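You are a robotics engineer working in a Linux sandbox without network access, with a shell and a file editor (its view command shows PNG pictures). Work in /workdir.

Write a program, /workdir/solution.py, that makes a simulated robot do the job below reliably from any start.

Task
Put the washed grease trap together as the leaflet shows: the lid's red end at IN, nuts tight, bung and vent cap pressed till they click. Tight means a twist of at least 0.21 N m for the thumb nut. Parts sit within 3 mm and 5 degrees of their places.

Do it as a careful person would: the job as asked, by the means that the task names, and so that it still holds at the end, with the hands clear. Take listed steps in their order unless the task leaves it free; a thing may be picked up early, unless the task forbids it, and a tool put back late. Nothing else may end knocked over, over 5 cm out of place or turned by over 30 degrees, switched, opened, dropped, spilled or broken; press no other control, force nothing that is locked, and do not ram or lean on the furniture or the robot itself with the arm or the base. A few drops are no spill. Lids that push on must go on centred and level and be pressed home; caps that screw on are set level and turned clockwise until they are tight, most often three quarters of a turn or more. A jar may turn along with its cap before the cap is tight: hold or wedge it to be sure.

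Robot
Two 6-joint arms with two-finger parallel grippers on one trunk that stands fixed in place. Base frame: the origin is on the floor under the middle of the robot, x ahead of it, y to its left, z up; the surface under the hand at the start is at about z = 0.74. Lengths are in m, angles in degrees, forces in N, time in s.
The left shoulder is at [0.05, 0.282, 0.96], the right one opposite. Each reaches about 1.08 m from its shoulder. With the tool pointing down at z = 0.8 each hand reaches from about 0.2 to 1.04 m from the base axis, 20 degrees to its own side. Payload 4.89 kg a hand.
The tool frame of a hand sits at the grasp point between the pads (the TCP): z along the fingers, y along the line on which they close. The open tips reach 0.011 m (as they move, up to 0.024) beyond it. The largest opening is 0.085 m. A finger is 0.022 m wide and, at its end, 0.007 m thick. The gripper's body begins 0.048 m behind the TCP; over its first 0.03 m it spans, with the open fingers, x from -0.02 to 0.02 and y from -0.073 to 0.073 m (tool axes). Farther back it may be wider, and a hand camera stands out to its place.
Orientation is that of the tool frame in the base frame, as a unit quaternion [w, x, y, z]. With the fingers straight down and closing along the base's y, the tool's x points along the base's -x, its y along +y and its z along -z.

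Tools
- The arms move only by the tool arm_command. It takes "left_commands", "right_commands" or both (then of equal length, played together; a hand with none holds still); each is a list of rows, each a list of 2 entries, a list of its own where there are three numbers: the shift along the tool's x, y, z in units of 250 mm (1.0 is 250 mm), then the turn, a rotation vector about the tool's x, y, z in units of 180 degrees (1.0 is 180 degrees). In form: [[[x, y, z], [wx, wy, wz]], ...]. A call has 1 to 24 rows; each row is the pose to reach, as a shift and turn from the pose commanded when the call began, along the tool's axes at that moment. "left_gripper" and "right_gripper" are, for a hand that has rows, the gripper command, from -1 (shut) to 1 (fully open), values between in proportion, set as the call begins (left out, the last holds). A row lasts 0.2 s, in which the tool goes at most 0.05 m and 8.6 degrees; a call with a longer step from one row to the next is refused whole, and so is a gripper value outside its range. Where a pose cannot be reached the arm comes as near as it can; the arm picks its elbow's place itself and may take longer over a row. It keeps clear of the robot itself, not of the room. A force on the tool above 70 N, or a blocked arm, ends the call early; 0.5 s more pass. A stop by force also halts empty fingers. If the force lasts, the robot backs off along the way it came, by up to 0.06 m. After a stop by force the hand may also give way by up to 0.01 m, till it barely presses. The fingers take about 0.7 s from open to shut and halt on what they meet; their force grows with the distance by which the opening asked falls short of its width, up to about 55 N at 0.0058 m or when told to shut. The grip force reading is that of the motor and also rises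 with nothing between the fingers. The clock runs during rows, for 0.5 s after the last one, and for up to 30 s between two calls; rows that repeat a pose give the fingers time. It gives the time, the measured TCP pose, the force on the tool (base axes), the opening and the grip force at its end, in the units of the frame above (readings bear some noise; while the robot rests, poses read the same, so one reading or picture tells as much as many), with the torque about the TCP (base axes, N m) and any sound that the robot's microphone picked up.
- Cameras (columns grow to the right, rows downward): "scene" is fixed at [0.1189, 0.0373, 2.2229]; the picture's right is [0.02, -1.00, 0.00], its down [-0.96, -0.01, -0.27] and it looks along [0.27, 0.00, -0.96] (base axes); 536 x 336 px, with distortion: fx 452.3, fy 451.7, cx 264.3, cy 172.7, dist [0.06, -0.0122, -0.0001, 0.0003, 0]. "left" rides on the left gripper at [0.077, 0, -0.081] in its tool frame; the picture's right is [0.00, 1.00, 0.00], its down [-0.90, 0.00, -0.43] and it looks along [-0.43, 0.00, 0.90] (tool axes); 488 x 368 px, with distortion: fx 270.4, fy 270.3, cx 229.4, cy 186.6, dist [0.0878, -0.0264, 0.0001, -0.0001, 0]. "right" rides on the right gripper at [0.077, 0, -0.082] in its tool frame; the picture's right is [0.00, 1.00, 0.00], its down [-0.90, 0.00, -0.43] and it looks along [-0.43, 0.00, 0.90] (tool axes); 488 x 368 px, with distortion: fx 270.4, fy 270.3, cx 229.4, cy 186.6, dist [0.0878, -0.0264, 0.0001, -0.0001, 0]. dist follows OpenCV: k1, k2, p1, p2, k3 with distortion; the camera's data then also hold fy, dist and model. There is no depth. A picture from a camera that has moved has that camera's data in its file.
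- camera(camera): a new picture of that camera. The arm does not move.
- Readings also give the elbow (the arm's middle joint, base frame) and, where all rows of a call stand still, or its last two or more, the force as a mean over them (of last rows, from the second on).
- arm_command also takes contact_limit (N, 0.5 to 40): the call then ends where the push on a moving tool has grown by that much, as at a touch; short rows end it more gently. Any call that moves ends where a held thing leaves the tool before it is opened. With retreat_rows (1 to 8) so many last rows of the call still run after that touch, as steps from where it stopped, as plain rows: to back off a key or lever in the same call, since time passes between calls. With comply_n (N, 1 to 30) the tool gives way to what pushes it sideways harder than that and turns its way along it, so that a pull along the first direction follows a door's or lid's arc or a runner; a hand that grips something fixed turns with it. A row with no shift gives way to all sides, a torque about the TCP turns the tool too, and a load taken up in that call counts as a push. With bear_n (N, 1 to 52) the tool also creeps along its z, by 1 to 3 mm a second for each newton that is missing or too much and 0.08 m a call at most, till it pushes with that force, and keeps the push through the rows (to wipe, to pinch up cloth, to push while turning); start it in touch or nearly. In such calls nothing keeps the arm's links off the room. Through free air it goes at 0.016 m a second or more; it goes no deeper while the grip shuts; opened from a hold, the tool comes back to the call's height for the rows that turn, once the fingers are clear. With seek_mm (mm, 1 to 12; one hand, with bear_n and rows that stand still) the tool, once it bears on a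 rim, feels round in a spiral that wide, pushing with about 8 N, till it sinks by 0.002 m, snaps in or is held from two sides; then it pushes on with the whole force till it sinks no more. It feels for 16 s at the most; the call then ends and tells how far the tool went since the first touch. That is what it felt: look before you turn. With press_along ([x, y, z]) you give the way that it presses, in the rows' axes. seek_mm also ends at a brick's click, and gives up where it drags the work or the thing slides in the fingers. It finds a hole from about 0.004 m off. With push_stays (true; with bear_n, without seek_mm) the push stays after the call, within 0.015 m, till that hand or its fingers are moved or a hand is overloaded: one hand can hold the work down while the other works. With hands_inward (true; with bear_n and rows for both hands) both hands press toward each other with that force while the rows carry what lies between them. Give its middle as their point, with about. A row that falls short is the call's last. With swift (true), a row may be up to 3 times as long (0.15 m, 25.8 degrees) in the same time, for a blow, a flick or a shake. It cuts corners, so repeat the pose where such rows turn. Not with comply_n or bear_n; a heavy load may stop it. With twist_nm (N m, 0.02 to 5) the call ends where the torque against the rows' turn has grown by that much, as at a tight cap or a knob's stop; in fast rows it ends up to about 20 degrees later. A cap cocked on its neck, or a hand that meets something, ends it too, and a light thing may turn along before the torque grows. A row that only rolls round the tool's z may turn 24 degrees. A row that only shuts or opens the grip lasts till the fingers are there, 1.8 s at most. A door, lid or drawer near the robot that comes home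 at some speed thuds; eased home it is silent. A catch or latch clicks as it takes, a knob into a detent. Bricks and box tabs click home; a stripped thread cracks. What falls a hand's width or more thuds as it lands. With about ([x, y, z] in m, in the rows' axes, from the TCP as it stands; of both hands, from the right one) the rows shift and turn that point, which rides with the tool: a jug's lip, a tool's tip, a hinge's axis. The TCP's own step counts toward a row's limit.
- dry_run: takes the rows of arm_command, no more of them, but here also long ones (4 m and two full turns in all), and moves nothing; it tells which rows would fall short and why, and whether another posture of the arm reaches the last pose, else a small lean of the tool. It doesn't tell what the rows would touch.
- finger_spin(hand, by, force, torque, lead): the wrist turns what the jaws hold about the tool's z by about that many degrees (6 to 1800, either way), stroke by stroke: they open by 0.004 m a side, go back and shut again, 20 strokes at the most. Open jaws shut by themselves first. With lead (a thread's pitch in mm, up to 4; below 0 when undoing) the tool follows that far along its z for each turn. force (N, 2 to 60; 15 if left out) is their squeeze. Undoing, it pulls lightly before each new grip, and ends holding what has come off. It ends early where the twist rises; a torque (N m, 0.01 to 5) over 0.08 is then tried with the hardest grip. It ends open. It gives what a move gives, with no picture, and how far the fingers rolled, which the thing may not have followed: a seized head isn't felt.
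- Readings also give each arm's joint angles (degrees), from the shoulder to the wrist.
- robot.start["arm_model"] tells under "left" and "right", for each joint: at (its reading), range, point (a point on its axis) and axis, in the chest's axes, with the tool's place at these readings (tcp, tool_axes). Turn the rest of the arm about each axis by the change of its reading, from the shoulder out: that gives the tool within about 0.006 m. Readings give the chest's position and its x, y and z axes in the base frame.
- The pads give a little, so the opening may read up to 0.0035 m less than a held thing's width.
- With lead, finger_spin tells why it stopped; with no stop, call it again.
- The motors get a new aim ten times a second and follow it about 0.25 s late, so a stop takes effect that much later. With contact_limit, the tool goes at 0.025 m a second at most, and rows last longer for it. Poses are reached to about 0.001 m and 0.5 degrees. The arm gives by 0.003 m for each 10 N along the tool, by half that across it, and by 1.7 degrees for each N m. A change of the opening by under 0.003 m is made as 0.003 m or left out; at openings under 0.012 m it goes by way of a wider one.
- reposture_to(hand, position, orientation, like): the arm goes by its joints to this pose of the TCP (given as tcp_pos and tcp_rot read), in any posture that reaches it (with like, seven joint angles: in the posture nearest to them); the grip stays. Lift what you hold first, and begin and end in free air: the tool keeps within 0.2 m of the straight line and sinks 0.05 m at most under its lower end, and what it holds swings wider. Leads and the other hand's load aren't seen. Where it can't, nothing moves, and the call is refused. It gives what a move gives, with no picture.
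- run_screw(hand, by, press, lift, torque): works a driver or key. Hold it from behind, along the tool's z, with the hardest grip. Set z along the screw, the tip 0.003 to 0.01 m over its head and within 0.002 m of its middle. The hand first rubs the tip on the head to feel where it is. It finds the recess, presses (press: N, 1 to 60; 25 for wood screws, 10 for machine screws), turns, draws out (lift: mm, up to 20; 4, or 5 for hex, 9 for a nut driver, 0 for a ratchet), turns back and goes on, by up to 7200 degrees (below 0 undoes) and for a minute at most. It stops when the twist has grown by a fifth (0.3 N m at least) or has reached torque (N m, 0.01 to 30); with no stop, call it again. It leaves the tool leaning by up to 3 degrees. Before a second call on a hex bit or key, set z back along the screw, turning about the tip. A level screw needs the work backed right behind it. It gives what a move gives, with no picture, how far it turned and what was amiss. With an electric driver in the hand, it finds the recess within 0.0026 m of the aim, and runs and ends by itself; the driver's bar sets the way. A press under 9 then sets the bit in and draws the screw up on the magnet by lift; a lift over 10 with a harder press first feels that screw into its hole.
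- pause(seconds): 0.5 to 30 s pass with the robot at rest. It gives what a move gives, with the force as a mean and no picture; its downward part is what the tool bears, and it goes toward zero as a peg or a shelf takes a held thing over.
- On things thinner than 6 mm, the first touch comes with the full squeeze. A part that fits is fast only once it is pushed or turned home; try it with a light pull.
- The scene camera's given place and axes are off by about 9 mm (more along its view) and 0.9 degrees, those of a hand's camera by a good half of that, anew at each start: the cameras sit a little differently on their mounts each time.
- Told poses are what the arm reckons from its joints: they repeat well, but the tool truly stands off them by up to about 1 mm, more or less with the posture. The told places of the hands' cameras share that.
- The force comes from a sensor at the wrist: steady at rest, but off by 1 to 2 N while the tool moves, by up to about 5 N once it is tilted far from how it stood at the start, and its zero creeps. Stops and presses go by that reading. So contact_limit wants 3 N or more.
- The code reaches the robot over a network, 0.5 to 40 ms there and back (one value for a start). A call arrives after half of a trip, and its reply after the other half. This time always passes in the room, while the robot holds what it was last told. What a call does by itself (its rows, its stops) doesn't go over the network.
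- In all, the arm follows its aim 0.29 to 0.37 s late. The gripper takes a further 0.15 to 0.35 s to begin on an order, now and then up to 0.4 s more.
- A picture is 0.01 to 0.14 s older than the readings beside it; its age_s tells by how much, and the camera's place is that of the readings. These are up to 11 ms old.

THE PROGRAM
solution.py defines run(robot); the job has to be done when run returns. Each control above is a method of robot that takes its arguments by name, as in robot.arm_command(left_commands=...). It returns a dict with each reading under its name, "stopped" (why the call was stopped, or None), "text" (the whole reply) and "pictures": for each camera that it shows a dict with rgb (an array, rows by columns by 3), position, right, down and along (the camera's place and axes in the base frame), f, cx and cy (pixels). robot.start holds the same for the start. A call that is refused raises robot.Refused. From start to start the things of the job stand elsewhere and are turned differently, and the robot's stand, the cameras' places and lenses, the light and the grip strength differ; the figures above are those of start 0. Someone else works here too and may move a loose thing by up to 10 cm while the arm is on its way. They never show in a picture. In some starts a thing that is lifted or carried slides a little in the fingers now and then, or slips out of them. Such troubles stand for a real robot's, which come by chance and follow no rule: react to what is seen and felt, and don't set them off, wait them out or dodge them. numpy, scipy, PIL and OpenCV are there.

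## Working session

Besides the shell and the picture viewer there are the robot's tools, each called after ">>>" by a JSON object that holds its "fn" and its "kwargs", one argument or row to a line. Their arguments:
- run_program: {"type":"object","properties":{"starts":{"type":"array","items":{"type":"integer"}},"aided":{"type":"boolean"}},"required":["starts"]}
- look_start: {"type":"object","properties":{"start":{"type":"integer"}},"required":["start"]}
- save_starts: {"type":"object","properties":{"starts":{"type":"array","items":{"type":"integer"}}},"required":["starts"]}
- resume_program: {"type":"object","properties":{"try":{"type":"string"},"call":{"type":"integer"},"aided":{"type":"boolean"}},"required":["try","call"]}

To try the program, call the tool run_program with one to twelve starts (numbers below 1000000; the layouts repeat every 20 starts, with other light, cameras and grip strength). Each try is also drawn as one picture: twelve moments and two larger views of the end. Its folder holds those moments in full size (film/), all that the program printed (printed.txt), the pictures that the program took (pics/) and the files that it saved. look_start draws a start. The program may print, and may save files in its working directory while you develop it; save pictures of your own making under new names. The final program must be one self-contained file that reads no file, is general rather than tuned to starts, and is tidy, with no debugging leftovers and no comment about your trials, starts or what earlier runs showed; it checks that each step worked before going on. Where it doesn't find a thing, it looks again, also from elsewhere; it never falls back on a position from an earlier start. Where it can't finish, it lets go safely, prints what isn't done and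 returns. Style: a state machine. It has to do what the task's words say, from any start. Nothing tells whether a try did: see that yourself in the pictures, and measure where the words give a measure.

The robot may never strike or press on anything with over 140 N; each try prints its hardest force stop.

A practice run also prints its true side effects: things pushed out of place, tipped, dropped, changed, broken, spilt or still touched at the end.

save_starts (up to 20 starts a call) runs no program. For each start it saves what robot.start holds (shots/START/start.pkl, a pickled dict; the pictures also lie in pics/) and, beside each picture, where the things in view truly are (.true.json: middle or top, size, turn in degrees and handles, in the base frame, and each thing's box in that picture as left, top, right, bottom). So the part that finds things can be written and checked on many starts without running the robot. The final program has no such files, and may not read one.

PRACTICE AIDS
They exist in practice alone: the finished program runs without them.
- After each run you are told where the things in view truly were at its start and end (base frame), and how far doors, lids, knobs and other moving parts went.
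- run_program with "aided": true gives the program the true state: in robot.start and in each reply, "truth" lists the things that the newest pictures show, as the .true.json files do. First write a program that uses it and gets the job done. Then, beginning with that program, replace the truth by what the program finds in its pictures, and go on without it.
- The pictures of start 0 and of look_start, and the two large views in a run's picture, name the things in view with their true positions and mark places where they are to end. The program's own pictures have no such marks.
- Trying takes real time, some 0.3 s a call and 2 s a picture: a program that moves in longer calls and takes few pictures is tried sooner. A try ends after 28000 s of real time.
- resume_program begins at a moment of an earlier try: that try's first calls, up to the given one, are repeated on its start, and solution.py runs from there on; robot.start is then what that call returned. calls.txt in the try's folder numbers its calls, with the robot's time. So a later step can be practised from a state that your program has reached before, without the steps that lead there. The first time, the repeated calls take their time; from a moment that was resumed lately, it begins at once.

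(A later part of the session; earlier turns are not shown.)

```bash
cd /workdir; cat src/10_head.py src/20_view.py src/30_parts.py
```

```text
"""Puts the grease trap together with two arms and their hand cameras.

The job is a state machine whose states follow the leaflet: standpipe, hood, weir, baffles,
basket, lid, thumb nuts, bung and vent cap. Each part is found by its colour and outline,
picked up, measured in the hand, set in by feel and checked before the next one is begun.
Lengths are in metres and angles in degrees unless a name says otherwise.
"""
import enum
import functools
import itertools
from dataclasses import dataclass, replace

import cv2
import numpy as np
from scipy import ndimage
from scipy.optimize import least_squares
from scipy.spatial.transform import Rotation

HANDS = ("left", "right")
UP = np.array([0.0, 0.0, 1.0])
TABLE = 0.74


# ---------------------------------------------------------------------------------------------
# Frames
# ---------------------------------------------------------------------------------------------

def rot(axis, degrees):
    return Rotation.from_euler(axis, degrees, degrees=True).as_matrix()


def wrap(degrees):
    return (degrees + 180.0) % 360.0 - 180.0


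def unit(v):
    return v / np.maximum(np.linalg.norm(v, axis=-1, keepdims=True), 1e-12)


class Frame:
    """A rigid placement: origin p and axes R (as columns)."""

    def __init__(self, p=(0.0, 0.0, 0.0), R=None):
        self.p = np.array(p, float)
        self.R = np.eye(3) if R is None else np.array(R, float)

    @classmethod
    def upright(cls, p, yaw=0.0):
        return cls(p, rot("z", yaw))

    def __matmul__(self, other):
        return Frame(self.p + self.R @ other.p, self.R @ other.R)

    def __call__(self, points):
        return np.asarray(points, float) @ self.R.T + self.p

    def local(self, points):
        return (np.asarray(points, float) - self.p) @ self.R

    def inv(self):
        return Frame(-self.p @ self.R, self.R.T)

    def shifted(self, shift):
        return Frame(self.p + shift, self.R)

    def raised(self, height):
        return self.shifted(height * UP)

    def at_height(self, z):
        return self.raised(z - self.p[2])

    def nudged(self, step):
        """This frame moved by a shift and a rotation vector (radians) along its own axes."""
        return self @ Frame(step[:3], Rotation.from_rotvec(step[3:6]).as_matrix())

    @property
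    def yaw(self):
        return float(np.degrees(np.arctan2(self.R[1, 0] - self.R[0, 1], self.R[0, 0] + self.R[1, 1])))

    @property
    def lean(self):
        return float(np.degrees(np.arccos(np.clip(self.R[2, 2], -1.0, 1.0))))


FINGERS_DOWN = Frame(R=np.diag([-1.0, 1.0, -1.0]))
CAMERA_IN_TOOL = Frame((0.077, 0.0, -0.0815), rot("y", -25.5) @ rot("z", 90.0))


def tool_at(p, yaw=0.0, pitch=0.0, roll=0.0):
    """A downward tool at p; a positive pitch swings the fingers away from the camera's side."""
    return Frame(p, rot("z", yaw) @ rot("y", -pitch) @ rot("x", roll)) @ FINGERS_DOWN


def tool_angles(tool):
    """Yaw, pitch and roll of a tool frame, as tool_at takes them."""
    yaw, pitch, roll = Rotation.from_matrix(tool.R @ FINGERS_DOWN.R).as_euler("ZYX", degrees=True)
    return np.array([yaw, -pitch, roll])


# ---------------------------------------------------------------------------------------------
# Pictures and outline fitting
# ---------------------------------------------------------------------------------------------

GAMMA = 2.2
ANY = np.zeros(3)
BRIGHTER = np.full(3, 1.0 / 3.0)
BLUER = np.array([-0.6, 0.0, 0.6])
LESS_RED = np.array([-0.7, 0.7, 0.0])
DULLER = np.array([-0.7, 0.0, -0.3])


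def log_colour(light):
    return np.log(255.0 * light ** (1.0 / GAMMA) + 12.0)


def box_corners(x, y, z):
    return np.array(list(itertools.product(x, y, z)), float)


def finger_tip(width):
    """How far the finger tips reach beyond the TCP at this opening."""
    return 0.0245 - 0.0571 + float(np.sqrt(0.0571 ** 2 - (width / 2.0 - 0.0054) ** 2))


def finger_hulls(width):
    """Convex pieces of both fingers and their linkages, in the tool frame."""
    half, tip = width / 2.0, finger_tip(width)
    pad = np.vstack([box_corners((-0.011, 0.011), (half, half + 0.008), (tip - 0.04, tip)),
                     box_corners((-0.011, 0.011), (half + 0.015,), (tip - 0.04, tip - 0.006))])
    linkage = np.vstack([box_corners((-0.014, 0.014), (half, half + 0.034), (tip - 0.046,)),
                         box_corners((-0.014, 0.014), (half, half + 0.016), (tip - 0.037,)),
                         box_corners((-0.02, 0.02), (min(half, 0.012), 0.064 + 0.3 * half), (-0.075,))])
    return [piece * (1.0, side, 1.0) for piece in (pad, linkage) for side in (1.0, -1.0)]


class View:
    """One picture of a hand camera. `mount` is the camera's error, shared by all views of an arm."""

    def __init__(self, picture, mount, tool, width):
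        self.told = self.told_place(picture)
        self.mount, self.tool, self.width = mount, tool, width
        self.focal = np.array([picture["f"], picture.get("fy", picture["f"])])
        self.centre = np.array([picture["cx"], picture["cy"]]) - 0.5
        self.distortion = np.array(picture.get("dist", np.zeros(5)), float)
        self.light = cv2.GaussianBlur((np.asarray(picture["rgb"], np.float32) / 255.0) ** GAMMA, (0, 0), 0.6)
        self.free = np.zeros(self.light.shape[:2], np.uint8)
        self.free[3:-3, 3:-3] = 1
        for piece in finger_hulls(width):
            self.hide(tool(piece), 3 if mount.any() else 22)

    @staticmethod
    def told_place(picture):
        u, _, vt = np.linalg.svd(np.array([picture["right"], picture["down"], picture["along"]]).T)
        return Frame(picture["position"], u @ vt)

    @property
    def camera(self):
        return self.told.nudged(self.mount)

    def project(self, points, camera=None):
        q = (camera or self.camera).local(points)
        depth = np.maximum(q[..., 2], 1e-3)
        x, y = q[..., 0] / depth, q[..., 1] / depth
        r2 = np.minimum(x * x + y * y, 2.2)
        k1, k2, p1, p2, k3 = self.distortion
        gain = 1.0 + r2 * (k1 + r2 * (k2 + r2 * k3))
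        bent = np.stack([x * (gain + 2.0 * p1 * y + 2.0 * p2 * x) + p2 * r2,
                         y * (gain + 2.0 * p2 * x + 2.0 * p1 * y) + p1 * r2], axis=-1)
        return np.clip(bent * self.focal + self.centre, -5000.0, 5000.0)

    def hide(self, corners, margin=3):
        """Takes the picture of a convex body out of the pixels that count."""
        pairs = np.array(list(itertools.combinations(range(len(corners)), 2)))
        shares = np.linspace(0.0, 1.0, 5)[:, None, None]
        points = (corners[pairs[:, 0]] * shares + corners[pairs[:, 1]] * (1.0 - shares)).reshape(-1, 3)
        points = points[self.camera.local(points)[:, 2] > 0.01]
        if len(points) > 2:
            hull = cv2.convexHull(np.round(self.project(points)).astype(np.int32))
            cv2.fillConvexPoly(self.free, hull, 0)
            cv2.polylines(self.free, [hull], True, 0, 2 * margin)

    @staticmethod
    def lookup(image, pixels, interpolation=cv2.INTER_LINEAR):
        flat = pixels.reshape(-1, 2).astype(np.float32)
        padded = np.pad(flat, ((0, -len(flat) % 256 + 256), (0, 0))).reshape(-1, 256, 2)
        values = cv2.remap(image, padded, None, interpolation)
        return values.reshape((-1,) + image.shape[2:])[:len(flat)].reshape(pixels.shape[:-1] + image.shape[2:])

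    def open_at(self, pixels):
        return self.lookup(self.free, pixels, cv2.INTER_NEAREST) > 0

    def colours(self, points):
        """The logarithmic colours at these points, and which of them are in sight."""
        pixels = self.project(points)
        return log_colour(self.lookup(self.light, pixels)), self.open_at(pixels)


@dataclass
class Outline:
    """Sample points on the edges of a body, with the edges' direction and the way out of the face.

    `key` tells how the colour changes outward across the edge; it is zero where any change will do.
    """
    points: np.ndarray
    along: np.ndarray
    outward: np.ndarray
    key: np.ndarray

    def __add__(self, other):
        return Outline(*(np.concatenate([a, b]) for a, b in zip(vars(self).values(), vars(other).values())))

    def __getitem__(self, keep):
        return Outline(*(a[keep] for a in vars(self).values()))

    def facing(self, eye):
        """Which samples belong to a wall that the eye sees from outside."""
        return ((eye - self.points) * self.outward).sum(axis=1) > 0.0

    def placed(self, frame):
        return Outline(frame(self.points), self.along @ frame.R.T, self.outward @ frame.R.T, self.key)


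def joined(outlines):
    return sum(outlines[1:], outlines[0])


def line(start, end, outward, key=ANY, step=0.004):
    start, end = np.array(start, float), np.array(end, float)
    count = max(2, round(np.linalg.norm(end - start) / step))
    shares = (np.arange(count)[:, None] + 0.5) / count
    return Outline(start + shares * (end - start), np.tile(unit(end - start), (count, 1)),
                   np.tile(np.array(outward, float), (count, 1)), np.tile(key, (count, 1)))


def rectangle(centre, half_x, half_y, key=ANY, step=0.004, corner=0.002):
    centre = np.array(centre, float)
    sides = []
    for out, depth, reach in (((1, 0, 0), half_x, half_y), ((0, 1, 0), half_y, half_x)):
        for way in (np.array(out, float), -np.array(out, float)):
            span = np.cross(UP, way) * (reach - corner)
            sides.append(line(centre + way * depth - span, centre + way * depth + span, way, key, step))
    return joined(sides)


def circle(centre, radius, key=ANY, count=40):
    angles = np.arange(count) * 2.0 * np.pi / count
    outward = np.stack([np.cos(angles), np.sin(angles), np.zeros(count)], axis=1)
    return Outline(np.array(centre) + radius * outward, np.cross(UP, outward), outward, np.tile(key, (count, 1)))


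def flanks(eye, radius, low, high, centre=(0.0, 0.0), key=ANY, step=0.003):
    """The two straight edges that an upright cylinder shows to the eye; none when seen from above."""
    axis = np.array([centre[0], centre[1], 0.0])
    toward = (eye - axis) * (1.0, 1.0, 0.0)
    share = radius / max(np.linalg.norm(toward), 1e-6)
    sides = []
    for side in (1.0, -1.0):
        out = unit(toward) * min(share, 1.0) + side * np.cross(UP, unit(toward)) * np.sqrt(max(1.0 - share ** 2, 0.0))
        sides.append(line(axis + radius * out + low * UP, axis + radius * out + high * UP, out, key, step))
    both = joined(sides)
    return both[np.full(len(both.key), share < 0.7)]


@dataclass
class Match:
    """Where the edges of an outline were found in one view."""
    view: View
    points: np.ndarray
    normals: np.ndarray
    found: np.ndarray
    weights: np.ndarray

    def misses(self, frame, camera=None):
        return ((self.view.project(frame(self.points), camera) - self.found) * self.normals).sum(axis=1)


def edge_pixels(view, outline):
    """Pixels of an outline given in the base frame, with the picture's normals pointing outward."""
    pixels = view.project(outline.points)
    along = unit(view.project(outline.points + 1e-4 * outline.along) - pixels)
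    normals = along[..., ::-1] * (1.0, -1.0)
    outward = view.project(outline.points + 1e-4 * outline.outward) - pixels
    return pixels, normals * np.where((normals * outward).sum(axis=-1, keepdims=True) < 0.0, -1.0, 1.0)


def contrast(change, key):
    """How strongly the logarithm of the colour changes in the way that the key asks for."""
    return np.where(key.any(axis=-1), (change * key).sum(axis=-1), np.sqrt((change ** 2).mean(axis=-1)))


def match(view, shape, frame, reach):
    """Looks for each edge sample within `reach` pixels across the edge."""
    outline = shape(frame.local(view.camera.p))
    pixels, normals = edge_pixels(view, outline.placed(frame))
    seen = view.open_at(pixels) & view.open_at(pixels + 2.0 * normals) & view.open_at(pixels - 2.0 * normals)
    outline, pixels, normals = outline[seen], pixels[seen], normals[seen]
    offsets = np.arange(-reach - 2.75, reach + 2.8, 0.5)
    spots = pixels[:, None] + offsets[:, None] * normals[:, None]
    sideways = normals[:, None, ::-1] * (1.0, -1.0)
    light = sum(view.lookup(view.light, spots + k * sideways) for k in (-1.4, 0.0, 1.4)) / 3.0
    tone = log_colour(light)
    offsets, rise = offsets[:-3] + 0.75, light[:, 3:] - light[:, :-3]
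    strength = np.maximum(contrast(tone[:, 3:] - tone[:, :-3], outline.key[:, None]), 0.0)
    peak = (strength == ndimage.maximum_filter1d(strength, 3, axis=1)) & view.open_at(spots[:, 1:-2])
    merit = peak * np.sqrt(strength) * np.exp(-0.5 * (offsets / (0.8 * reach)) ** 2) * (np.abs(offsets) <= reach)
    row, chosen = np.arange(len(pixels)), np.clip(merit.argmax(axis=1), 3, len(offsets) - 4)
    weights = np.clip((strength[row, chosen] - 0.02) / 0.05, 0.0, 1.0) * (merit[row, chosen] > 0.0)
    slope = (rise * rise[row, chosen][:, None]).sum(axis=-1)
    best = np.where(np.abs(np.arange(len(offsets)) - chosen[:, None]) <= 2, slope, -1.0).argmax(axis=1)
    before, at, after = slope[row, best - 1], slope[row, best], slope[row, best + 1]
    offset = offsets[best] + 0.25 * np.clip((after - before) / np.maximum(2.0 * at - before - after, 1e-12), -1.0, 1.0)
    return Match(view, outline.points, normals, pixels + offset[:, None] * normals, weights)


@dataclass
class Fit:
    """A body's fitted frame; `score` is the share of its visible edge samples that lie on an edge."""
    frame: Frame
    score: float
    count: int


def leeway(x=0.0, y=0.0, z=0.0, roll=0.0, pitch=0.0, yaw=0.0):
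    """How far a fit may take a frame from where it begins, along and about its own axes."""
    return np.array([x, y, z, *np.radians([roll, pitch, yaw])])


def fit(views, shape, frame, freedom, reaches=(8, 5, 3, 2, 2), mount_freedom=None):
    """Fits a shape to the views' edges. With `mount_freedom` the camera's mount error is fitted too."""
    free = freedom > 0.0
    scale = freedom[free] if mount_freedom is None else np.r_[freedom[free], mount_freedom]
    values = np.zeros(len(scale))
    if mount_freedom is not None:
        values[-6:] = views[0].mount / mount_freedom

    def placed(values):
        step = np.zeros(6)
        step[free] = (values * scale)[:free.sum()]
        return frame.nudged(step)

    def misses(values, matches):
        body = placed(values)
        return np.concatenate([m.misses(body, None if mount_freedom is None
                                        else m.view.told.nudged(values[-6:] * mount_freedom)) for m in matches])

    for reach in reaches:
        matches = [match(view, shape, placed(values), reach) for view in views]
        weights = np.concatenate([m.weights for m in matches])
        if weights.sum() < 6.0:
            return Fit(frame, 0.0, len(weights))
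        now = misses(values, matches)
        jacobian = np.stack([(misses(values + 1e-3 * e, matches) - now) / 1e-3 for e in np.eye(len(values))], axis=1)
        step = np.zeros(len(values))
        for width in np.geomspace(reach, 0.2 * reach, 8):
            trust = weights / (1.0 + ((now + jacobian @ step) / width) ** 2) ** 2 / (0.4 * reach) ** 2
            step = -np.linalg.solve((jacobian.T * trust) @ jacobian + np.eye(len(values)),
                                    (jacobian.T * trust) @ now + values)
        values = values + step
        if mount_freedom is not None:
            views[0].mount[:] = values[-6:] * mount_freedom
    on_edge = weights * (np.abs(misses(values, matches)) < 1.0)
    return Fit(placed(values), float(on_edge.mean()), len(weights))


# ---------------------------------------------------------------------------------------------
# The parts
#
# Each part's frame lies under its middle. Plates and basket have their long side along y; tank
# and lid have x pointing from IN to OUT. An outline function gives the edges that an eye at the
# given point sees, and a stencil lists (tone, weight, points) that mark the part in a picture.
# ---------------------------------------------------------------------------------------------

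RIM_TOP, LID_SEAT, LID_TOP, STUD_TOP = 0.1425, 0.1405, 0.0037, 0.158
STUDS = ((0.11, 0.094), (-0.11, -0.094), (-0.11, 0.094), (0.11, -0.094))
PLATE_HALF, PLATE_TOP, WEIR_TAB, WEIR_SHOULDER = 0.0804, 0.130, 0.0178, 0.0803


def far_side(outline, eye):
    return outline[~outline.facing(eye)]


def near_side(outline, eye):
    return outline[outline.facing(eye)]


def gasket_outline(eye):
    edges = rectangle((0.0, 0.0, RIM_TOP), 0.1536, 0.1018, BRIGHTER, 0.006)
    edges.points[edges.facing(eye), 2] -= 0.001
    return edges


def seen_through_rim(outline, eye):
    """The part of an outline inside the tank that its walls leave in sight."""
    rise = (RIM_TOP - outline.points[:, 2:]) / (eye[2] - outline.points[:, 2:])
    crossing = outline.points + (eye - outline.points) * rise
    return outline[(np.abs(crossing[:, :2]) < (0.134, 0.079)).all(axis=1) | (rise[:, 0] < 0.0)]


def stub_outline(eye):
    return seen_through_rim(circle((0.095, 0.0, 0.0553), 0.0107, BRIGHTER, 24), eye)


def empty_tank_outline(eye):
    return gasket_outline(eye) + stub_outline(eye)


def lid_outline(eye):
    return joined([rectangle((0.0, 0.0, LID_TOP), 0.1548, 0.103, ANY, 0.008),
                   circle((-0.1, 0.0, LID_TOP), 0.0186, count=20),
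                   rectangle((-0.0654, -0.0602, LID_TOP), 0.0172, 0.014, LESS_RED),
                   rectangle((0.0654, -0.0602, LID_TOP), 0.0172, 0.014, -BLUER)])


def pipe_outline(eye):
    return (circle((0.0, 0.0, 0.064), 0.0198, -BRIGHTER) + circle((0.0, 0.0, 0.064), 0.0159, BRIGHTER)
            + flanks(eye, 0.02, 0.004, 0.058))


def hood_outline(eye):
    return (far_side(circle((0.0, 0.0, 0.0458), 0.0249), eye) + near_side(circle((0.0, 0.0, 0.0), 0.0247), eye)
            + flanks(eye, 0.0247, 0.004, 0.04))


def nut_outline(eye):
    return (far_side(circle((0.0, 0.0, 0.016), 0.0129, BLUER), eye) + circle((0.0, 0.0, 0.016), 0.0032, BRIGHTER, 16)
            + near_side(circle((0.0, 0.0, 0.0065), 0.0135, BLUER), eye))


def bung_outline(eye):
    return (far_side(circle((0.0, 0.0, 0.021), 0.023, LESS_RED), eye)
            + near_side(circle((0.0, 0.0, 0.0075), 0.0235, LESS_RED), eye))


def cap_outline(eye):
    return joined([far_side(circle((0.0, 0.0, 0.0222), 0.0128, -BLUER), eye),
                   near_side(circle((0.0, 0.0, 0.0), 0.0125, -BLUER), eye),
                   flanks(eye, 0.0127, 0.003, 0.019, key=-BLUER)])


def ridge(eye, start, end, z, free_ends):
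    """A plate's narrow top face from y = start to y = end. It looks thinner from afar, and from the
    side it is lighter than the plate's mirroring face."""
    half = 0.0015 * (1.0 - min(abs(eye[2] - z), 0.3))
    key = DULLER if abs(eye[0]) > 0.02 else ANY
    sides = [line((side * half, start + 0.002, z), (side * half, end - 0.002, z), (side, 0.0, 0.0), key)
             for side in (1.0, -1.0)]
    return joined(sides + [line((-0.0008, y, z), (0.0008, y, z), (0.0, np.sign(y), 0.0), key, 0.0002)
                           for y in free_ends])


def baffle_outline(eye):
    return ridge(eye, -PLATE_HALF, PLATE_HALF, PLATE_TOP, (-PLATE_HALF, PLATE_HALF))


def weir_outline(eye):
    edges = ridge(eye, -WEIR_TAB, WEIR_TAB, PLATE_TOP, (-WEIR_TAB, WEIR_TAB))
    shoulders = (ridge(eye, WEIR_TAB + 0.006, PLATE_HALF, WEIR_SHOULDER, (PLATE_HALF,))
                 + ridge(eye, -PLATE_HALF, -WEIR_TAB - 0.006, WEIR_SHOULDER, (-PLATE_HALF,)))
    return edges + shoulders


def basket_outline(eye):
    handle = rectangle((0.0, 0.0, 0.0935), 0.00685, 0.0293, LESS_RED, 0.003)
    handle.points[handle.facing(eye), 2] = 0.0832
    return handle + rectangle((0.0, 0.0, 0.0548), 0.0362, 0.0803, DULLER, 0.005, 0.006)


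def ring(radius, z, centre=(0.0, 0.0)):
    return circle((*centre, z), radius, count=12).points


def border(half_x, half_y, z, centre=(0.0, 0.0), step=0.03):
    return rectangle((*centre, z), half_x, half_y, step=step, corner=0.0).points


def stripe(start, end, z):
    return line((0.0, start, z), (0.0, end, z), UP, step=0.005).points


def disc_stencil(tone, radius, z):
    return ((tone, 1.0, np.vstack([ring(0.45 * radius, z), ring(0.75 * radius, z)])),
            (tone, -1.0, ring(1.25 * radius + 0.008, z)))


@dataclass(frozen=True, eq=False)
class Kind:
    """What a kind of part looks like and how it is held."""
    name: str
    outline: object
    stencil: tuple
    size: tuple                 # half length, half width and height
    period: float = 0.0         # the turn after which it looks the same; 0 for round parts
    foot: float = 0.0           # how high over the table it stands while it waits
    grip_height: float = 0.0    # of the TCP over its foot
    grip_width: float = 0.0
    grip_turn: float = 0.0      # of the tool against the part's frame
    opening: float = 0.0        # of the fingers on their way to it

    @property
    def release_opening(self):
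        return self.grip_width + 0.013


TANK = Kind("tank", gasket_outline,
            (("dark", 1.0, border(0.147, 0.095, RIM_TOP)), ("dark", -0.8, border(0.166, 0.114, RIM_TOP))),
            (0.155, 0.103, STUD_TOP), period=180.0)
STUD = Kind("stud", None, (), (0.003, 0.003, STUD_TOP))
RACK = Kind("rack", None, (("yellow", 1.0, np.vstack([ring(r, 0.02) for r in np.arange(0.015, 0.07, 0.008)])),),
            (0.075, 0.075, 0.036))
PIPE = Kind("standpipe", pipe_outline,
            (("light", 1.0, ring(0.018, 0.064)), ("light", -0.6, ring(0.009, 0.064)), ("grey", -0.5, ring(0.036, 0.064))),
            (0.02, 0.02, 0.064), grip_height=0.058, grip_width=0.039, opening=0.06)
HOOD = Kind("hood", hood_outline, disc_stencil("grey", 0.025, 0.047) + (("light", -0.5, ring(0.018, 0.047)),),
            (0.025, 0.025, 0.048), grip_height=0.040, grip_width=0.05, opening=0.07)
WEIR = Kind("weir", weir_outline,
            (("ridge", 0.3, stripe(-0.017, 0.017, PLATE_TOP)), ("ridge", 0.35, stripe(0.024, 0.08, WEIR_SHOULDER)),
             ("ridge", 0.35, stripe(-0.08, -0.024, WEIR_SHOULDER))),
            (0.0015, PLATE_HALF, PLATE_TOP), period=180.0, foot=0.006,
            grip_height=0.122, grip_width=0.003, grip_turn=90.0, opening=0.022)
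BAFFLE = replace(WEIR, name="baffle", outline=baffle_outline, stencil=(("ridge", 1.0, stripe(-0.08, 0.08, PLATE_TOP)),))
BASKET = Kind("basket", basket_outline,
              (("red", 1.0, border(0.003, 0.026, 0.092, step=0.008)), ("red", -1.0, border(0.018, 0.042, 0.092, step=0.012)),
               ("grey", 0.3, border(0.03, 0.07, 0.055))),
              (0.0365, 0.0805, 0.095), period=180.0, grip_height=0.094, grip_width=0.014, grip_turn=90.0, opening=0.04)
LID = Kind("lid", lid_outline,
           (("red", 0.35, ring(0.008, LID_TOP, (-0.064, -0.06))), ("blue", 0.35, ring(0.008, LID_TOP, (0.064, -0.06))),
            ("grey", 0.3, border(0.145, 0.093, LID_TOP)), ("grey", -0.3, border(0.168, 0.116, LID_TOP))),
           (0.155, 0.103, 0.049), period=360.0, grip_height=0.046, grip_width=0.016, opening=0.045)
NUT = Kind("thumb nut", nut_outline, disc_stencil("yellow", 0.013, 0.016),
           (0.014, 0.014, 0.016), grip_height=0.027, grip_width=0.027, opening=0.045)
BUNG = Kind("bung", bung_outline, disc_stencil("red", 0.023, 0.021),
            (0.024, 0.024, 0.021), grip_height=0.031, grip_width=0.047, opening=0.068)
CAP = Kind("vent cap", cap_outline, disc_stencil("blue", 0.0125, 0.024),
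           (0.013, 0.013, 0.025), grip_height=0.029, grip_width=0.0255, opening=0.045)
```

```bash
cd /workdir; cat src/40_search.py src/50_arm.py src/60_plan.py
```

```text
# ---------------------------------------------------------------------------------------------
# Searching pictures for parts
# ---------------------------------------------------------------------------------------------

WORK_AREA = np.array([[0.16, -0.50], [0.95, 0.78]])


def ramp(value, low, high):
    return np.clip((value - low) / (high - low), 0.0, 1.0)


def tone_pictures(view):
    """How far each pixel has each of the tones that stencils ask for, judged against the table's colour."""
    colour = log_colour(view.light)
    sample = colour[view.free > 0][::7]
    blueness = sample[:, 2] - sample[:, 0]
    r, g, b = np.moveaxis(colour - np.median(sample[blueness > 0.6 * np.percentile(blueness, 90)], axis=0), -1, 0)
    red, yellow = ramp(r - g, 0.5, 0.75), ramp(1.5 * g - b - 0.5 * r, 0.25, 0.6)
    grey = ramp(r - b, 0.1, 0.22) * (1.0 - red) * (1.0 - yellow)
    whiteness = np.minimum(r, b + 0.3)
    thin = cv2.morphologyEx(whiteness, cv2.MORPH_TOPHAT, cv2.getStructuringElement(cv2.MORPH_ELLIPSE, (9, 9)))
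    return {"red": red, "yellow": yellow, "blue": ramp(b - r, 0.15, 0.35), "grey": grey,
            "table": ramp(-np.abs(r - b), -0.2, -0.12),
            "dark": ramp(-g, 0.15, 0.45) * ramp(r - b, 0.0, 0.15), "light": grey * ramp(r, 0.3, 0.55),
            "ridge": cv2.dilate(ramp(thin, 0.06, 0.2), np.ones((2, 2), np.uint8))}


class Search:
    """Slides stencils over a part of the table, on which the views' tones are laid out by height."""

    def __init__(self, views, area=WORK_AREA, pixel=0.003):
        self.views, self.pixel = views, pixel
        self.tones = [tone_pictures(view) for view in views]
        self.x, self.y = np.meshgrid(*(np.arange(low, high, pixel) for low, high in area.T), indexing="ij")
        self.layers = {}

    def layer(self, tone, z):
        if (tone, z) not in self.layers:
            points = np.stack([self.x, self.y, np.full_like(self.x, z)], axis=-1)
            total, count = np.zeros(self.x.shape, np.float32), np.zeros(self.x.shape, np.float32)
            for view, tones in zip(self.views, self.tones):
                pixels = view.project(points)
                seen = view.open_at(pixels)
                total += seen * view.lookup(tones[tone], pixels)
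                count += seen
            self.layers[tone, z] = total / np.maximum(count, 1.0)
        return self.layers[tone, z]

    def places(self, kind, least, count=6, level=None, turn=3.0):
        """The best places for this kind of part, as (score, frame), the best first."""
        level = TABLE + kind.foot if level is None else level
        rows, columns = self.x.shape
        pad = int(0.25 / self.pixel)
        layers = [np.pad(self.layer(tone, round(level + points[0, 2], 4)), pad) for tone, _, points in kind.stencil]
        best, best_yaw = np.zeros((rows, columns), np.float32), np.zeros((rows, columns))
        for yaw in np.arange(0.0, max(kind.period, turn), turn):
            score = np.zeros_like(best)
            for layer, (_, weight, points) in zip(layers, kind.stencil):
                shifts = np.round((points @ rot("z", yaw).T)[:, :2] / self.pixel).astype(int) + pad
                score += weight / len(shifts) * sum(layer[i:i + rows, j:j + columns] for i, j in shifts)
            best_yaw[score > best] = yaw
            best = np.maximum(best, score)
        found = []
        while len(found) < count and best.max() > least:
            cell = np.unravel_index(best.argmax(), best.shape)
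            frame = Frame.upright((self.x[cell], self.y[cell], level), best_yaw[cell])
            found.append((float(best[cell]), frame))
            local = frame.local(np.stack([self.x, self.y, self.x], axis=-1))
            best[(np.abs(local[..., :2]) < np.array(kind.size[:2]) + 0.012).all(axis=-1)] = 0.0
        return found


def settle_on(views, kind, frame, reaches=(8, 5, 3, 2, 2)):
    """Fits a part that stands level, from a place that is right to some millimetres."""
    return fit(views, kind.outline, frame, leeway(0.006, 0.006, yaw=2.0 if kind.period else 0.0), reaches)


# ---------------------------------------------------------------------------------------------
# Arms
# ---------------------------------------------------------------------------------------------

FULL_OPEN = 0.085
ROW_SHIFT, ROW_TURN, ROWS_PER_CALL = 0.045, 8.0, 24
STIFFNESS = 2500.0
GENTLE = (2.5, 9.0)
PARKING = {"left": tool_at((0.33, 0.33, 1.47), pitch=15.0), "right": tool_at((0.33, -0.33, 1.47), pitch=15.0)}


class Setback(Exception):
    """A step did not go as planned; the state machine decides how to go on."""


class Lost(Setback):
    """The part is neither in the fingers nor at its seat."""


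class Chain:
    """The kinematics of one arm, to judge reach before moving."""

    def __init__(self, model, chest):
        used = [i for i, (low, high) in enumerate(model["range"]) if high > low]
        self.rest = np.array(model["at"])[used]
        self.range = np.array(model["range"])[used]
        self.points = chest(np.array(model["point"])[used])
        self.axes = unit(np.array(model["axis"])[used]) @ chest.R.T
        self.tool = chest @ Frame(model["tcp"], np.array(model["tool_axes"]).T)
        self.base = self.points[0]
        self.offset = float((self.tool.p - self.base) @ self.axes[1])
        self.wrist_length = float((self.tool.p - self.points[4]) @ self.tool.R[:, 2])
        self.rest_heading = self.heading(self.tool)

    def heading(self, tool):
        """The direction in which the arm points from its base when the tool stands so."""
        dx, dy = (tool.p - self.wrist_length * tool.R[:, 2] - self.base)[:2]
        side = np.clip(self.offset / max(np.hypot(dx, dy), 1e-6), -1.0, 1.0)
        return float(np.degrees(np.arctan2(dy, dx) - np.arcsin(side)))

    def forward(self, joints):
        turns = Rotation.from_rotvec(self.axes * np.radians(joints - self.rest)[:, None]).as_matrix()
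        link, points, axes = Frame(), [], []
        for turn, point, axis in zip(turns, self.points, self.axes):
            points.append(link(point))
            axes.append(link.R @ axis)
            link = link @ Frame(point - turn @ point, turn)
        return link @ self.tool, np.array(points), np.array(axes)

    def solve(self, tool):
        """Joint angles for this tool frame in the arm's usual posture, or None."""
        joints = self.rest.copy()
        swing = self.heading(tool) - self.rest_heading
        joints[0] += swing * np.sign(self.axes[0, 2])
        joints[5] += wrap(tool_angles(tool)[0] - tool_angles(self.tool)[0] - swing) * np.sign(self.axes[5, 2])
        for _ in range(25):
            now, points, axes = self.forward(joints)
            error = np.r_[tool.p - now.p, Rotation.from_matrix(tool.R @ now.R.T).as_rotvec()]
            if np.abs(error).max() < 5e-4:
                joints[5] = wrap(joints[5])
                return joints
            jacobian = np.vstack([np.cross(axes, now.p - points).T, axes.T])
            step = np.linalg.solve(jacobian.T @ jacobian + 1e-5 * np.eye(6), jacobian.T @ error)
            joints += np.degrees(step) * min(1.0, 0.5 / np.abs(step).max())
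            joints[2] = max(joints[2], self.range[2, 0])
        return None

    def margin(self, tool):
        """How many degrees the nearest joint is from its end or from a stretched or aligned posture."""
        joints = self.solve(tool)
        if joints is None:
            return -1.0
        to_end = np.minimum(joints - self.range[:, 0], self.range[:, 1] - joints)
        to_end[2] = min(to_end[2], joints[2] - 12.0)
        to_end[4] = min(joints[4] - 25.0, 155.0 - joints[4])
        return float(to_end.min())


class Arm:
    """One arm with its gripper and camera. `tool` is the pose that it was last told to hold."""

    def __init__(self, robot, name, chest):
        self.robot, self.name = robot, name
        self.chain = Chain(robot.start["arm_model"][name], chest)
        self.reading = robot.start
        self.tool = self.measured
        self.camera_in_tool = self.tool.inv() @ View.told_place(robot.start["pictures"][name])
        self.mount = np.zeros(6)
        self.sounds = ""
        self.holding = False

    @property
    def measured(self):
        w, x, y, z = self.reading[f"{self.name}_tcp_rot"]
        return Frame(self.reading[f"{self.name}_tcp_pos"], Rotation.from_quat([x, y, z, w]).as_matrix())

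    @property
    def width(self):
        return self.reading[f"{self.name}_width"]

    @property
    def load(self):
        """The force on the tool and the torque about the TCP."""
        return np.array([self.reading[f"{self.name}_contact_force"], self.reading[f"{self.name}_wrist_torque"]])

    def take_in(self, reading):
        self.reading = reading
        self.sounds += f" {reading.get('heard', '')}"

    def path(self, start, goal, step=ROW_SHIFT, turn=ROW_TURN):
        """Poses along a straight line that turn the way the wrist has room for."""
        ends = []
        for tool in (start, goal):
            angles = tool_angles(tool)
            heading = self.chain.heading(tool)
            angles[0] = heading + wrap(angles[0] - heading)
            ends.append(angles)
        change = ends[1] - ends[0]
        if abs(wrap(change[0])) < 3.0:
            change[0] = wrap(change[0])
        count = int(np.ceil(max(np.linalg.norm(goal.p - start.p) / step, np.linalg.norm(change) / turn, 1.0)))
        return [tool_at(start.p + (goal.p - start.p) * k / count, *(ends[0] + change * k / count))
                for k in range(1, count + 1)]

    def route(self, goals, step=ROW_SHIFT, turn=ROW_TURN):
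        poses = [self.tool]
        for goal in goals:
            poses += self.path(poses[-1], goal, step, turn)
        return poses[1:]

    def rows(self, poses):
        steps = [self.tool.inv() @ pose for pose in poses]
        return [[(step.p / 0.25).tolist(), (Rotation.from_matrix(step.R).as_rotvec() / np.pi).tolist()]
                for step in steps]

    def follow(self, poses, opening=None, lag=0.012, **options):
        """Plays the poses, and tells whether the touch asked for ended them.

        An arm that lags, or that only loses touch with what its finger tips pressed, goes on once.
        """
        if opening is not None:
            options[f"{self.name}_gripper"] = float(np.clip(2.0 * opening / FULL_OPEN - 1.0, -1.0, 1.0))
            self.holding = False
        resumed = False
        while poses:
            part, poses = poses[:ROWS_PER_CALL], poses[ROWS_PER_CALL:]
            self.take_in(self.robot.arm_command(**{f"{self.name}_commands": self.rows(part)}, **options))
            stop = self.reading["stopped"] or ""
            misses = [np.linalg.norm(self.measured.p - pose.p) for pose in part]
            if not stop and misses[-1] < lag:
                self.tool = part[-1]
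                continue
            self.tool = self.measured
            if "as much as was asked" in stop:
                return True
            if "left the tool" in stop and self.holding:
                raise Lost("it slipped out of the fingers")
            if resumed or np.linalg.norm(self.load[0]) > 12.0 or stop and "left the tool" not in stop:
                raise Setback(stop or f"the {self.name} arm fell short of its aim")
            nearest = int(np.argmin(misses))
            poses, resumed = self.route([part[nearest]]) + part[nearest + 1:] + poses, True
        return False

    def move(self, *goals, step=ROW_SHIFT, turn=ROW_TURN, opening=None):
        self.follow(self.route(goals, step, turn), opening)

    def reach(self, *goals, within=0.002, step=ROW_SHIFT, turn=ROW_TURN, opening=None):
        """Moves, comes to rest and makes up for what is missing to the last goal."""
        goal = goals[-1]
        self.follow(self.route(goals, step, turn) + [goal] * 2, opening)
        for _ in range(3):
            if self.distance_to(goal) < within:
                return
            self.tool = self.measured
            self.follow(self.route([goal]) + [goal] * 2)
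        if self.distance_to(goal) > 0.006:
            raise Setback(f"the {self.name} arm can't hold the pose")

    def distance_to(self, goal):
        miss = goal.inv() @ self.measured
        return max(np.linalg.norm(miss.p), 0.15 * Rotation.from_matrix(miss.R).magnitude())

    def feel_down(self, z, limit, step=ROW_SHIFT):
        """Goes straight down to this height of the TCP; tells whether a touch ended it earlier."""
        return self.follow(self.route([self.tool.at_height(z)], step), contact_limit=limit)

    def descend(self, z):
        """Goes down through what should be free air, and stops if it is not."""
        if self.tool.p[2] > z + 0.002 and self.feel_down(z, 6.0) and self.feel_down(z, 6.0):
            raise Setback("the hand met something on its way down")

    def press(self, force, free, lowest):
        """Pushes down by short steps until the load is `force` over `free`, a catch snaps or the TCP is low enough."""
        for _ in range(30):
            missing = force - (self.load - free)[0, 2]
            if missing < 0.5 or self.measured.p[2] < lowest or "snap" in self.sounds:
                return
            self.follow([self.tool.raised(-np.clip(missing / STIFFNESS, 0.0004, 0.003))] * 2, lag=np.inf)

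    def back_off(self, gap):
        """Takes the push off what the hand bears on, and rises this far over it."""
        self.move(self.tool.at_height(self.measured.p[2] + gap), step=0.02)

    def set_fingers(self, opening):
        self.follow([self.tool], opening)

    def grasp(self):
        self.set_fingers(0.0)
        self.holding = True

    def pinch(self, opening):
        """Holds a light part with a few newtons, by trying openings near this one; tells whether it is held."""
        for _ in range(7):
            self.set_fingers(opening)
            force = self.reading[f"{self.name}_grasp_force"]
            if GENTLE[0] < force < GENTLE[1]:
                self.holding = True
                return True
            opening += 0.0004 if force > GENTLE[0] else -0.0005
            self.set_fingers(opening + 0.005)
        return False

    def rise(self, z, **options):
        if self.tool.p[2] < z:
            self.move(self.tool.at_height(z), **options)

    def spin(self, degrees, torque, lead):
        self.take_in(self.robot.finger_spin(hand=self.name, by=degrees, torque=torque, lead=lead))
        self.tool, self.holding = self.measured, False
        return self.reading["stopped"]

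    def can_follow(self, goals):
        """Asks the robot whether the way through these poses is within reach and clear of itself."""
        poses = self.route(goals, 0.2, 60.0)[:ROWS_PER_CALL]
        answer = self.robot.dry_run(**{f"{self.name}_commands": self.rows(poses)})
        return not any("fall short" in key for key in answer)

    def look(self):
        """A picture from where the hand stands still."""
        picture = self.robot.camera(camera=self.name)["pictures"][self.name]
        return View(picture, self.mount, View.told_place(picture) @ self.camera_in_tool.inv(), self.width)

    def viewpoint(self, target, distance, yaw, pitch=0.0):
        """A tool pose within reach from which the camera sees the target clear of the fingers, or None."""
        sight = rot("y", -13.0)[:, 2]
        heading = self.chain.heading(tool_at(target))
        for lean in range(0, 50, 10):
            tool = tool_at((0.0, 0.0, 0.0), heading + yaw, pitch)
            tool = tool.shifted(-tool(CAMERA_IN_TOOL.p + sight * (distance + 0.002 * lean)))
            tool = Frame(target, rot("z", heading) @ rot("y", -lean) @ rot("z", -heading)) @ tool
            if self.chain.margin(tool) > 8.0:
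                return tool
        return None


# ---------------------------------------------------------------------------------------------
# Choosing a hand and a grip
# ---------------------------------------------------------------------------------------------

PITCHES = (0.0, 10.0, -10.0, 20.0, -20.0, 30.0, -30.0, 40.0, -40.0)
HOVER = 0.07


@dataclass(eq=False)
class Thing:
    kind: Kind
    frame: Frame

    def corners(self):
        half_x, half_y, height = self.kind.size
        return self.frame(box_corners((-half_x, half_x), (-half_y, half_y), (0.0, height)))

    def blocks(self):
        """Boxes that make up the thing, as (middle, half size) in its own frame."""
        half_x, half_y, height = self.kind.size
        if self.kind is LID:
            return [((0.0, 0.0, 0.0), (half_x, half_y, 0.001)), ((0.0, 0.0, height / 2.0), (0.055, 0.008, height / 2.0))]
        if self.kind is not TANK:
            return [((0.0, 0.0, height / 2.0), (half_x, half_y, height / 2.0))]
        blocks = [((-0.155, 0.0, 0.065), (0.015, 0.02, 0.065)), ((0.155, 0.0, 0.02), (0.015, 0.02, 0.02))]
        for side in (1.0, -1.0):
            blocks += [((side * 0.139, 0.0, 0.07), (0.002, 0.086, 0.07)), ((0.0, side * 0.084, 0.07), (0.141, 0.002, 0.07)),
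                       ((side * 0.146, 0.0, 0.139), (0.009, 0.103, 0.004)), ((0.0, side * 0.0925, 0.139), (0.155, 0.0105, 0.004))]
        return blocks

    def gap(self, points):
        """The least distance of the points from this thing."""
        local = self.frame.local(points)
        if not self.kind.period:
            local = np.stack([np.hypot(local[:, 0], local[:, 1]), np.zeros(len(local)), local[:, 2]], axis=1)
        return min(float(np.linalg.norm(np.maximum(np.abs(local - middle) - half, 0.0), axis=1).min())
                   for middle, half in self.blocks())

    def covers(self, point, margin=0.0):
        return bool((np.abs(self.frame.local(point)[:2]) < np.array(self.kind.size[:2]) + margin).all())


@functools.cache
def gripper_points(opening):
    """Points on the fingers, the gripper's body, the wrist and the camera, in the tool frame."""
    bodies = finger_hulls(opening) + [box_corners((-0.056, -0.031), (-0.018, 0.018), (-0.125, -0.085)),
                                      box_corners((0.03, 0.1), (-0.025, 0.025), (-0.12, -0.084))]
    shares = np.linspace(0.0, 1.0, 6)[:, None]
    points = [a + (b - a) * shares for body in bodies for a, b in itertools.combinations(body, 2)]
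    points += [circle((0.0, 0.0, -z), 0.04 if z < 0.16 else 0.05, count=24).points for z in np.arange(0.103, 0.3, 0.01)]
    points = np.vstack(points)
    return points[np.unique(np.round(points / 0.004), axis=0, return_index=True)[1]]


def carry_height(kind):
    """The TCP's height at which a held part passes over the studs or the lid; the wide lid clears the leaflet."""
    return TABLE + kind.grip_height + {LID: 0.29, NUT: 0.22, BUNG: 0.22, CAP: 0.22, PIPE: 0.21, HOOD: 0.21}.get(kind, 0.18)


def strain(arm, kind, tool, opening, others):
    """How awkward it is to come down to this tool frame from above; infinite where it can't be done."""
    points = tool(gripper_points(opening))
    near = [thing for thing in others if np.linalg.norm((thing.frame.p - tool.p)[:2]) < 0.45]
    gap = min([thing.gap(points + rise * UP) for thing in near for rise in (0.0, 0.015, 0.03, 0.06, 0.1)], default=1.0)
    if gap < 0.004 or points[:, 2].min() < TABLE + 0.0015:
        return np.inf
    margin = min(arm.chain.margin(tool), arm.chain.margin(tool.at_height(max(carry_height(kind), tool.p[2]))))
    if margin < 4.0:
        return np.inf
    twist = abs(wrap(tool_angles(tool)[0] - arm.chain.heading(tool)))
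    return twist / 20.0 + 0.7 * max(18.0 - margin, 0.0) + 1500.0 * max(0.012 - gap, 0.0)


def grip_on(thing, yaw, pitch):
    return tool_at(thing.frame((0.0, 0.0, thing.kind.grip_height)), yaw, pitch)


def turns_of(kind):
    """The turns about its upright axis under which a part counts as the same."""
    return np.arange(0.0, 360.0, kind.period or 15.0)


def best_release(arm, kind, held, seat, others, turns=None):
    """The least strain and the part's frame for putting the held part at its seat."""
    frames = [seat @ Frame.upright((0.0, 0.0, 0.0), turn) for turn in (turns_of(kind) if turns is None else turns)]
    costs = [strain(arm, kind, frame @ held.inv(), kind.release_opening, others) for frame in frames]
    return min(costs), frames[int(np.argmin(costs))]


@dataclass
class Plan:
    cost: float
    arm: Arm
    yaw: float
    pitch: float
    release: Frame              # the part's frame at its seat
    way: list                   # the tool's poses where it takes the part and where it lets go


def plans(arms, thing, seat, others, turns=None):
    """The ways to take a thing and put it at its seat, the easiest first."""
    kind, found = thing.kind, []
    yaws = thing.frame.yaw + kind.grip_turn + np.arange(0.0, 360.0, 180.0 if kind.period else 15.0)
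    for pitch in PITCHES:
        if any(plan.cost < 0.8 * abs(pitch) for plan in found):
            break
        for arm in arms:
            grips = sorted((strain(arm, kind, grip_on(thing, yaw, pitch), kind.opening, others), yaw) for yaw in yaws)
            for cost, yaw in grips[:2 if kind.period else 1]:
                if np.isfinite(cost):
                    upright = thing.frame if kind.period else Frame.upright(thing.frame.p, yaw)
                    held = grip_on(thing, yaw, pitch).inv() @ upright
                    more, release = best_release(arm, kind, held, seat, others, turns)
                    far = np.linalg.norm((thing.frame.p - arm.chain.base)[:2])
                    way = [grip_on(thing, yaw, pitch), release @ held.inv()]
                    found.append(Plan(cost + more + 0.8 * abs(pitch) + 4.0 * far, arm, yaw, pitch, release, way))
    return sorted((plan for plan in found if np.isfinite(plan.cost)), key=lambda plan: plan.cost)


def fingertip(pitch, opening):
    """The point of the tool that touches a level top first."""
    return np.array([0.011 * np.sign(pitch), 0.0, finger_tip(opening)])


def touches(arms, kind, point, opening, yaws, others, pitches=PITCHES, offset=fingertip):
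    """Arms and tool frames that bring the fingers to a point from above, the easiest first."""
    options = []
    for pitch in pitches:
        if any(cost < 0.8 * abs(pitch) for cost, _, _ in options):
            break
        for rank, arm in enumerate(arms):
            tools = [tool_at(point, yaw, pitch) @ Frame(-offset(pitch, opening)) for yaw in yaws]
            costs = [strain(arm, kind, tool, opening, others) + 0.8 * abs(pitch) + 10.0 * rank for tool in tools]
            options += [(costs[k], arm, tools[k]) for k in np.argsort(costs)[:2] if np.isfinite(costs[k])]
    return [(arm, tool) for _, arm, tool in sorted(options, key=lambda option: option[0])]
```

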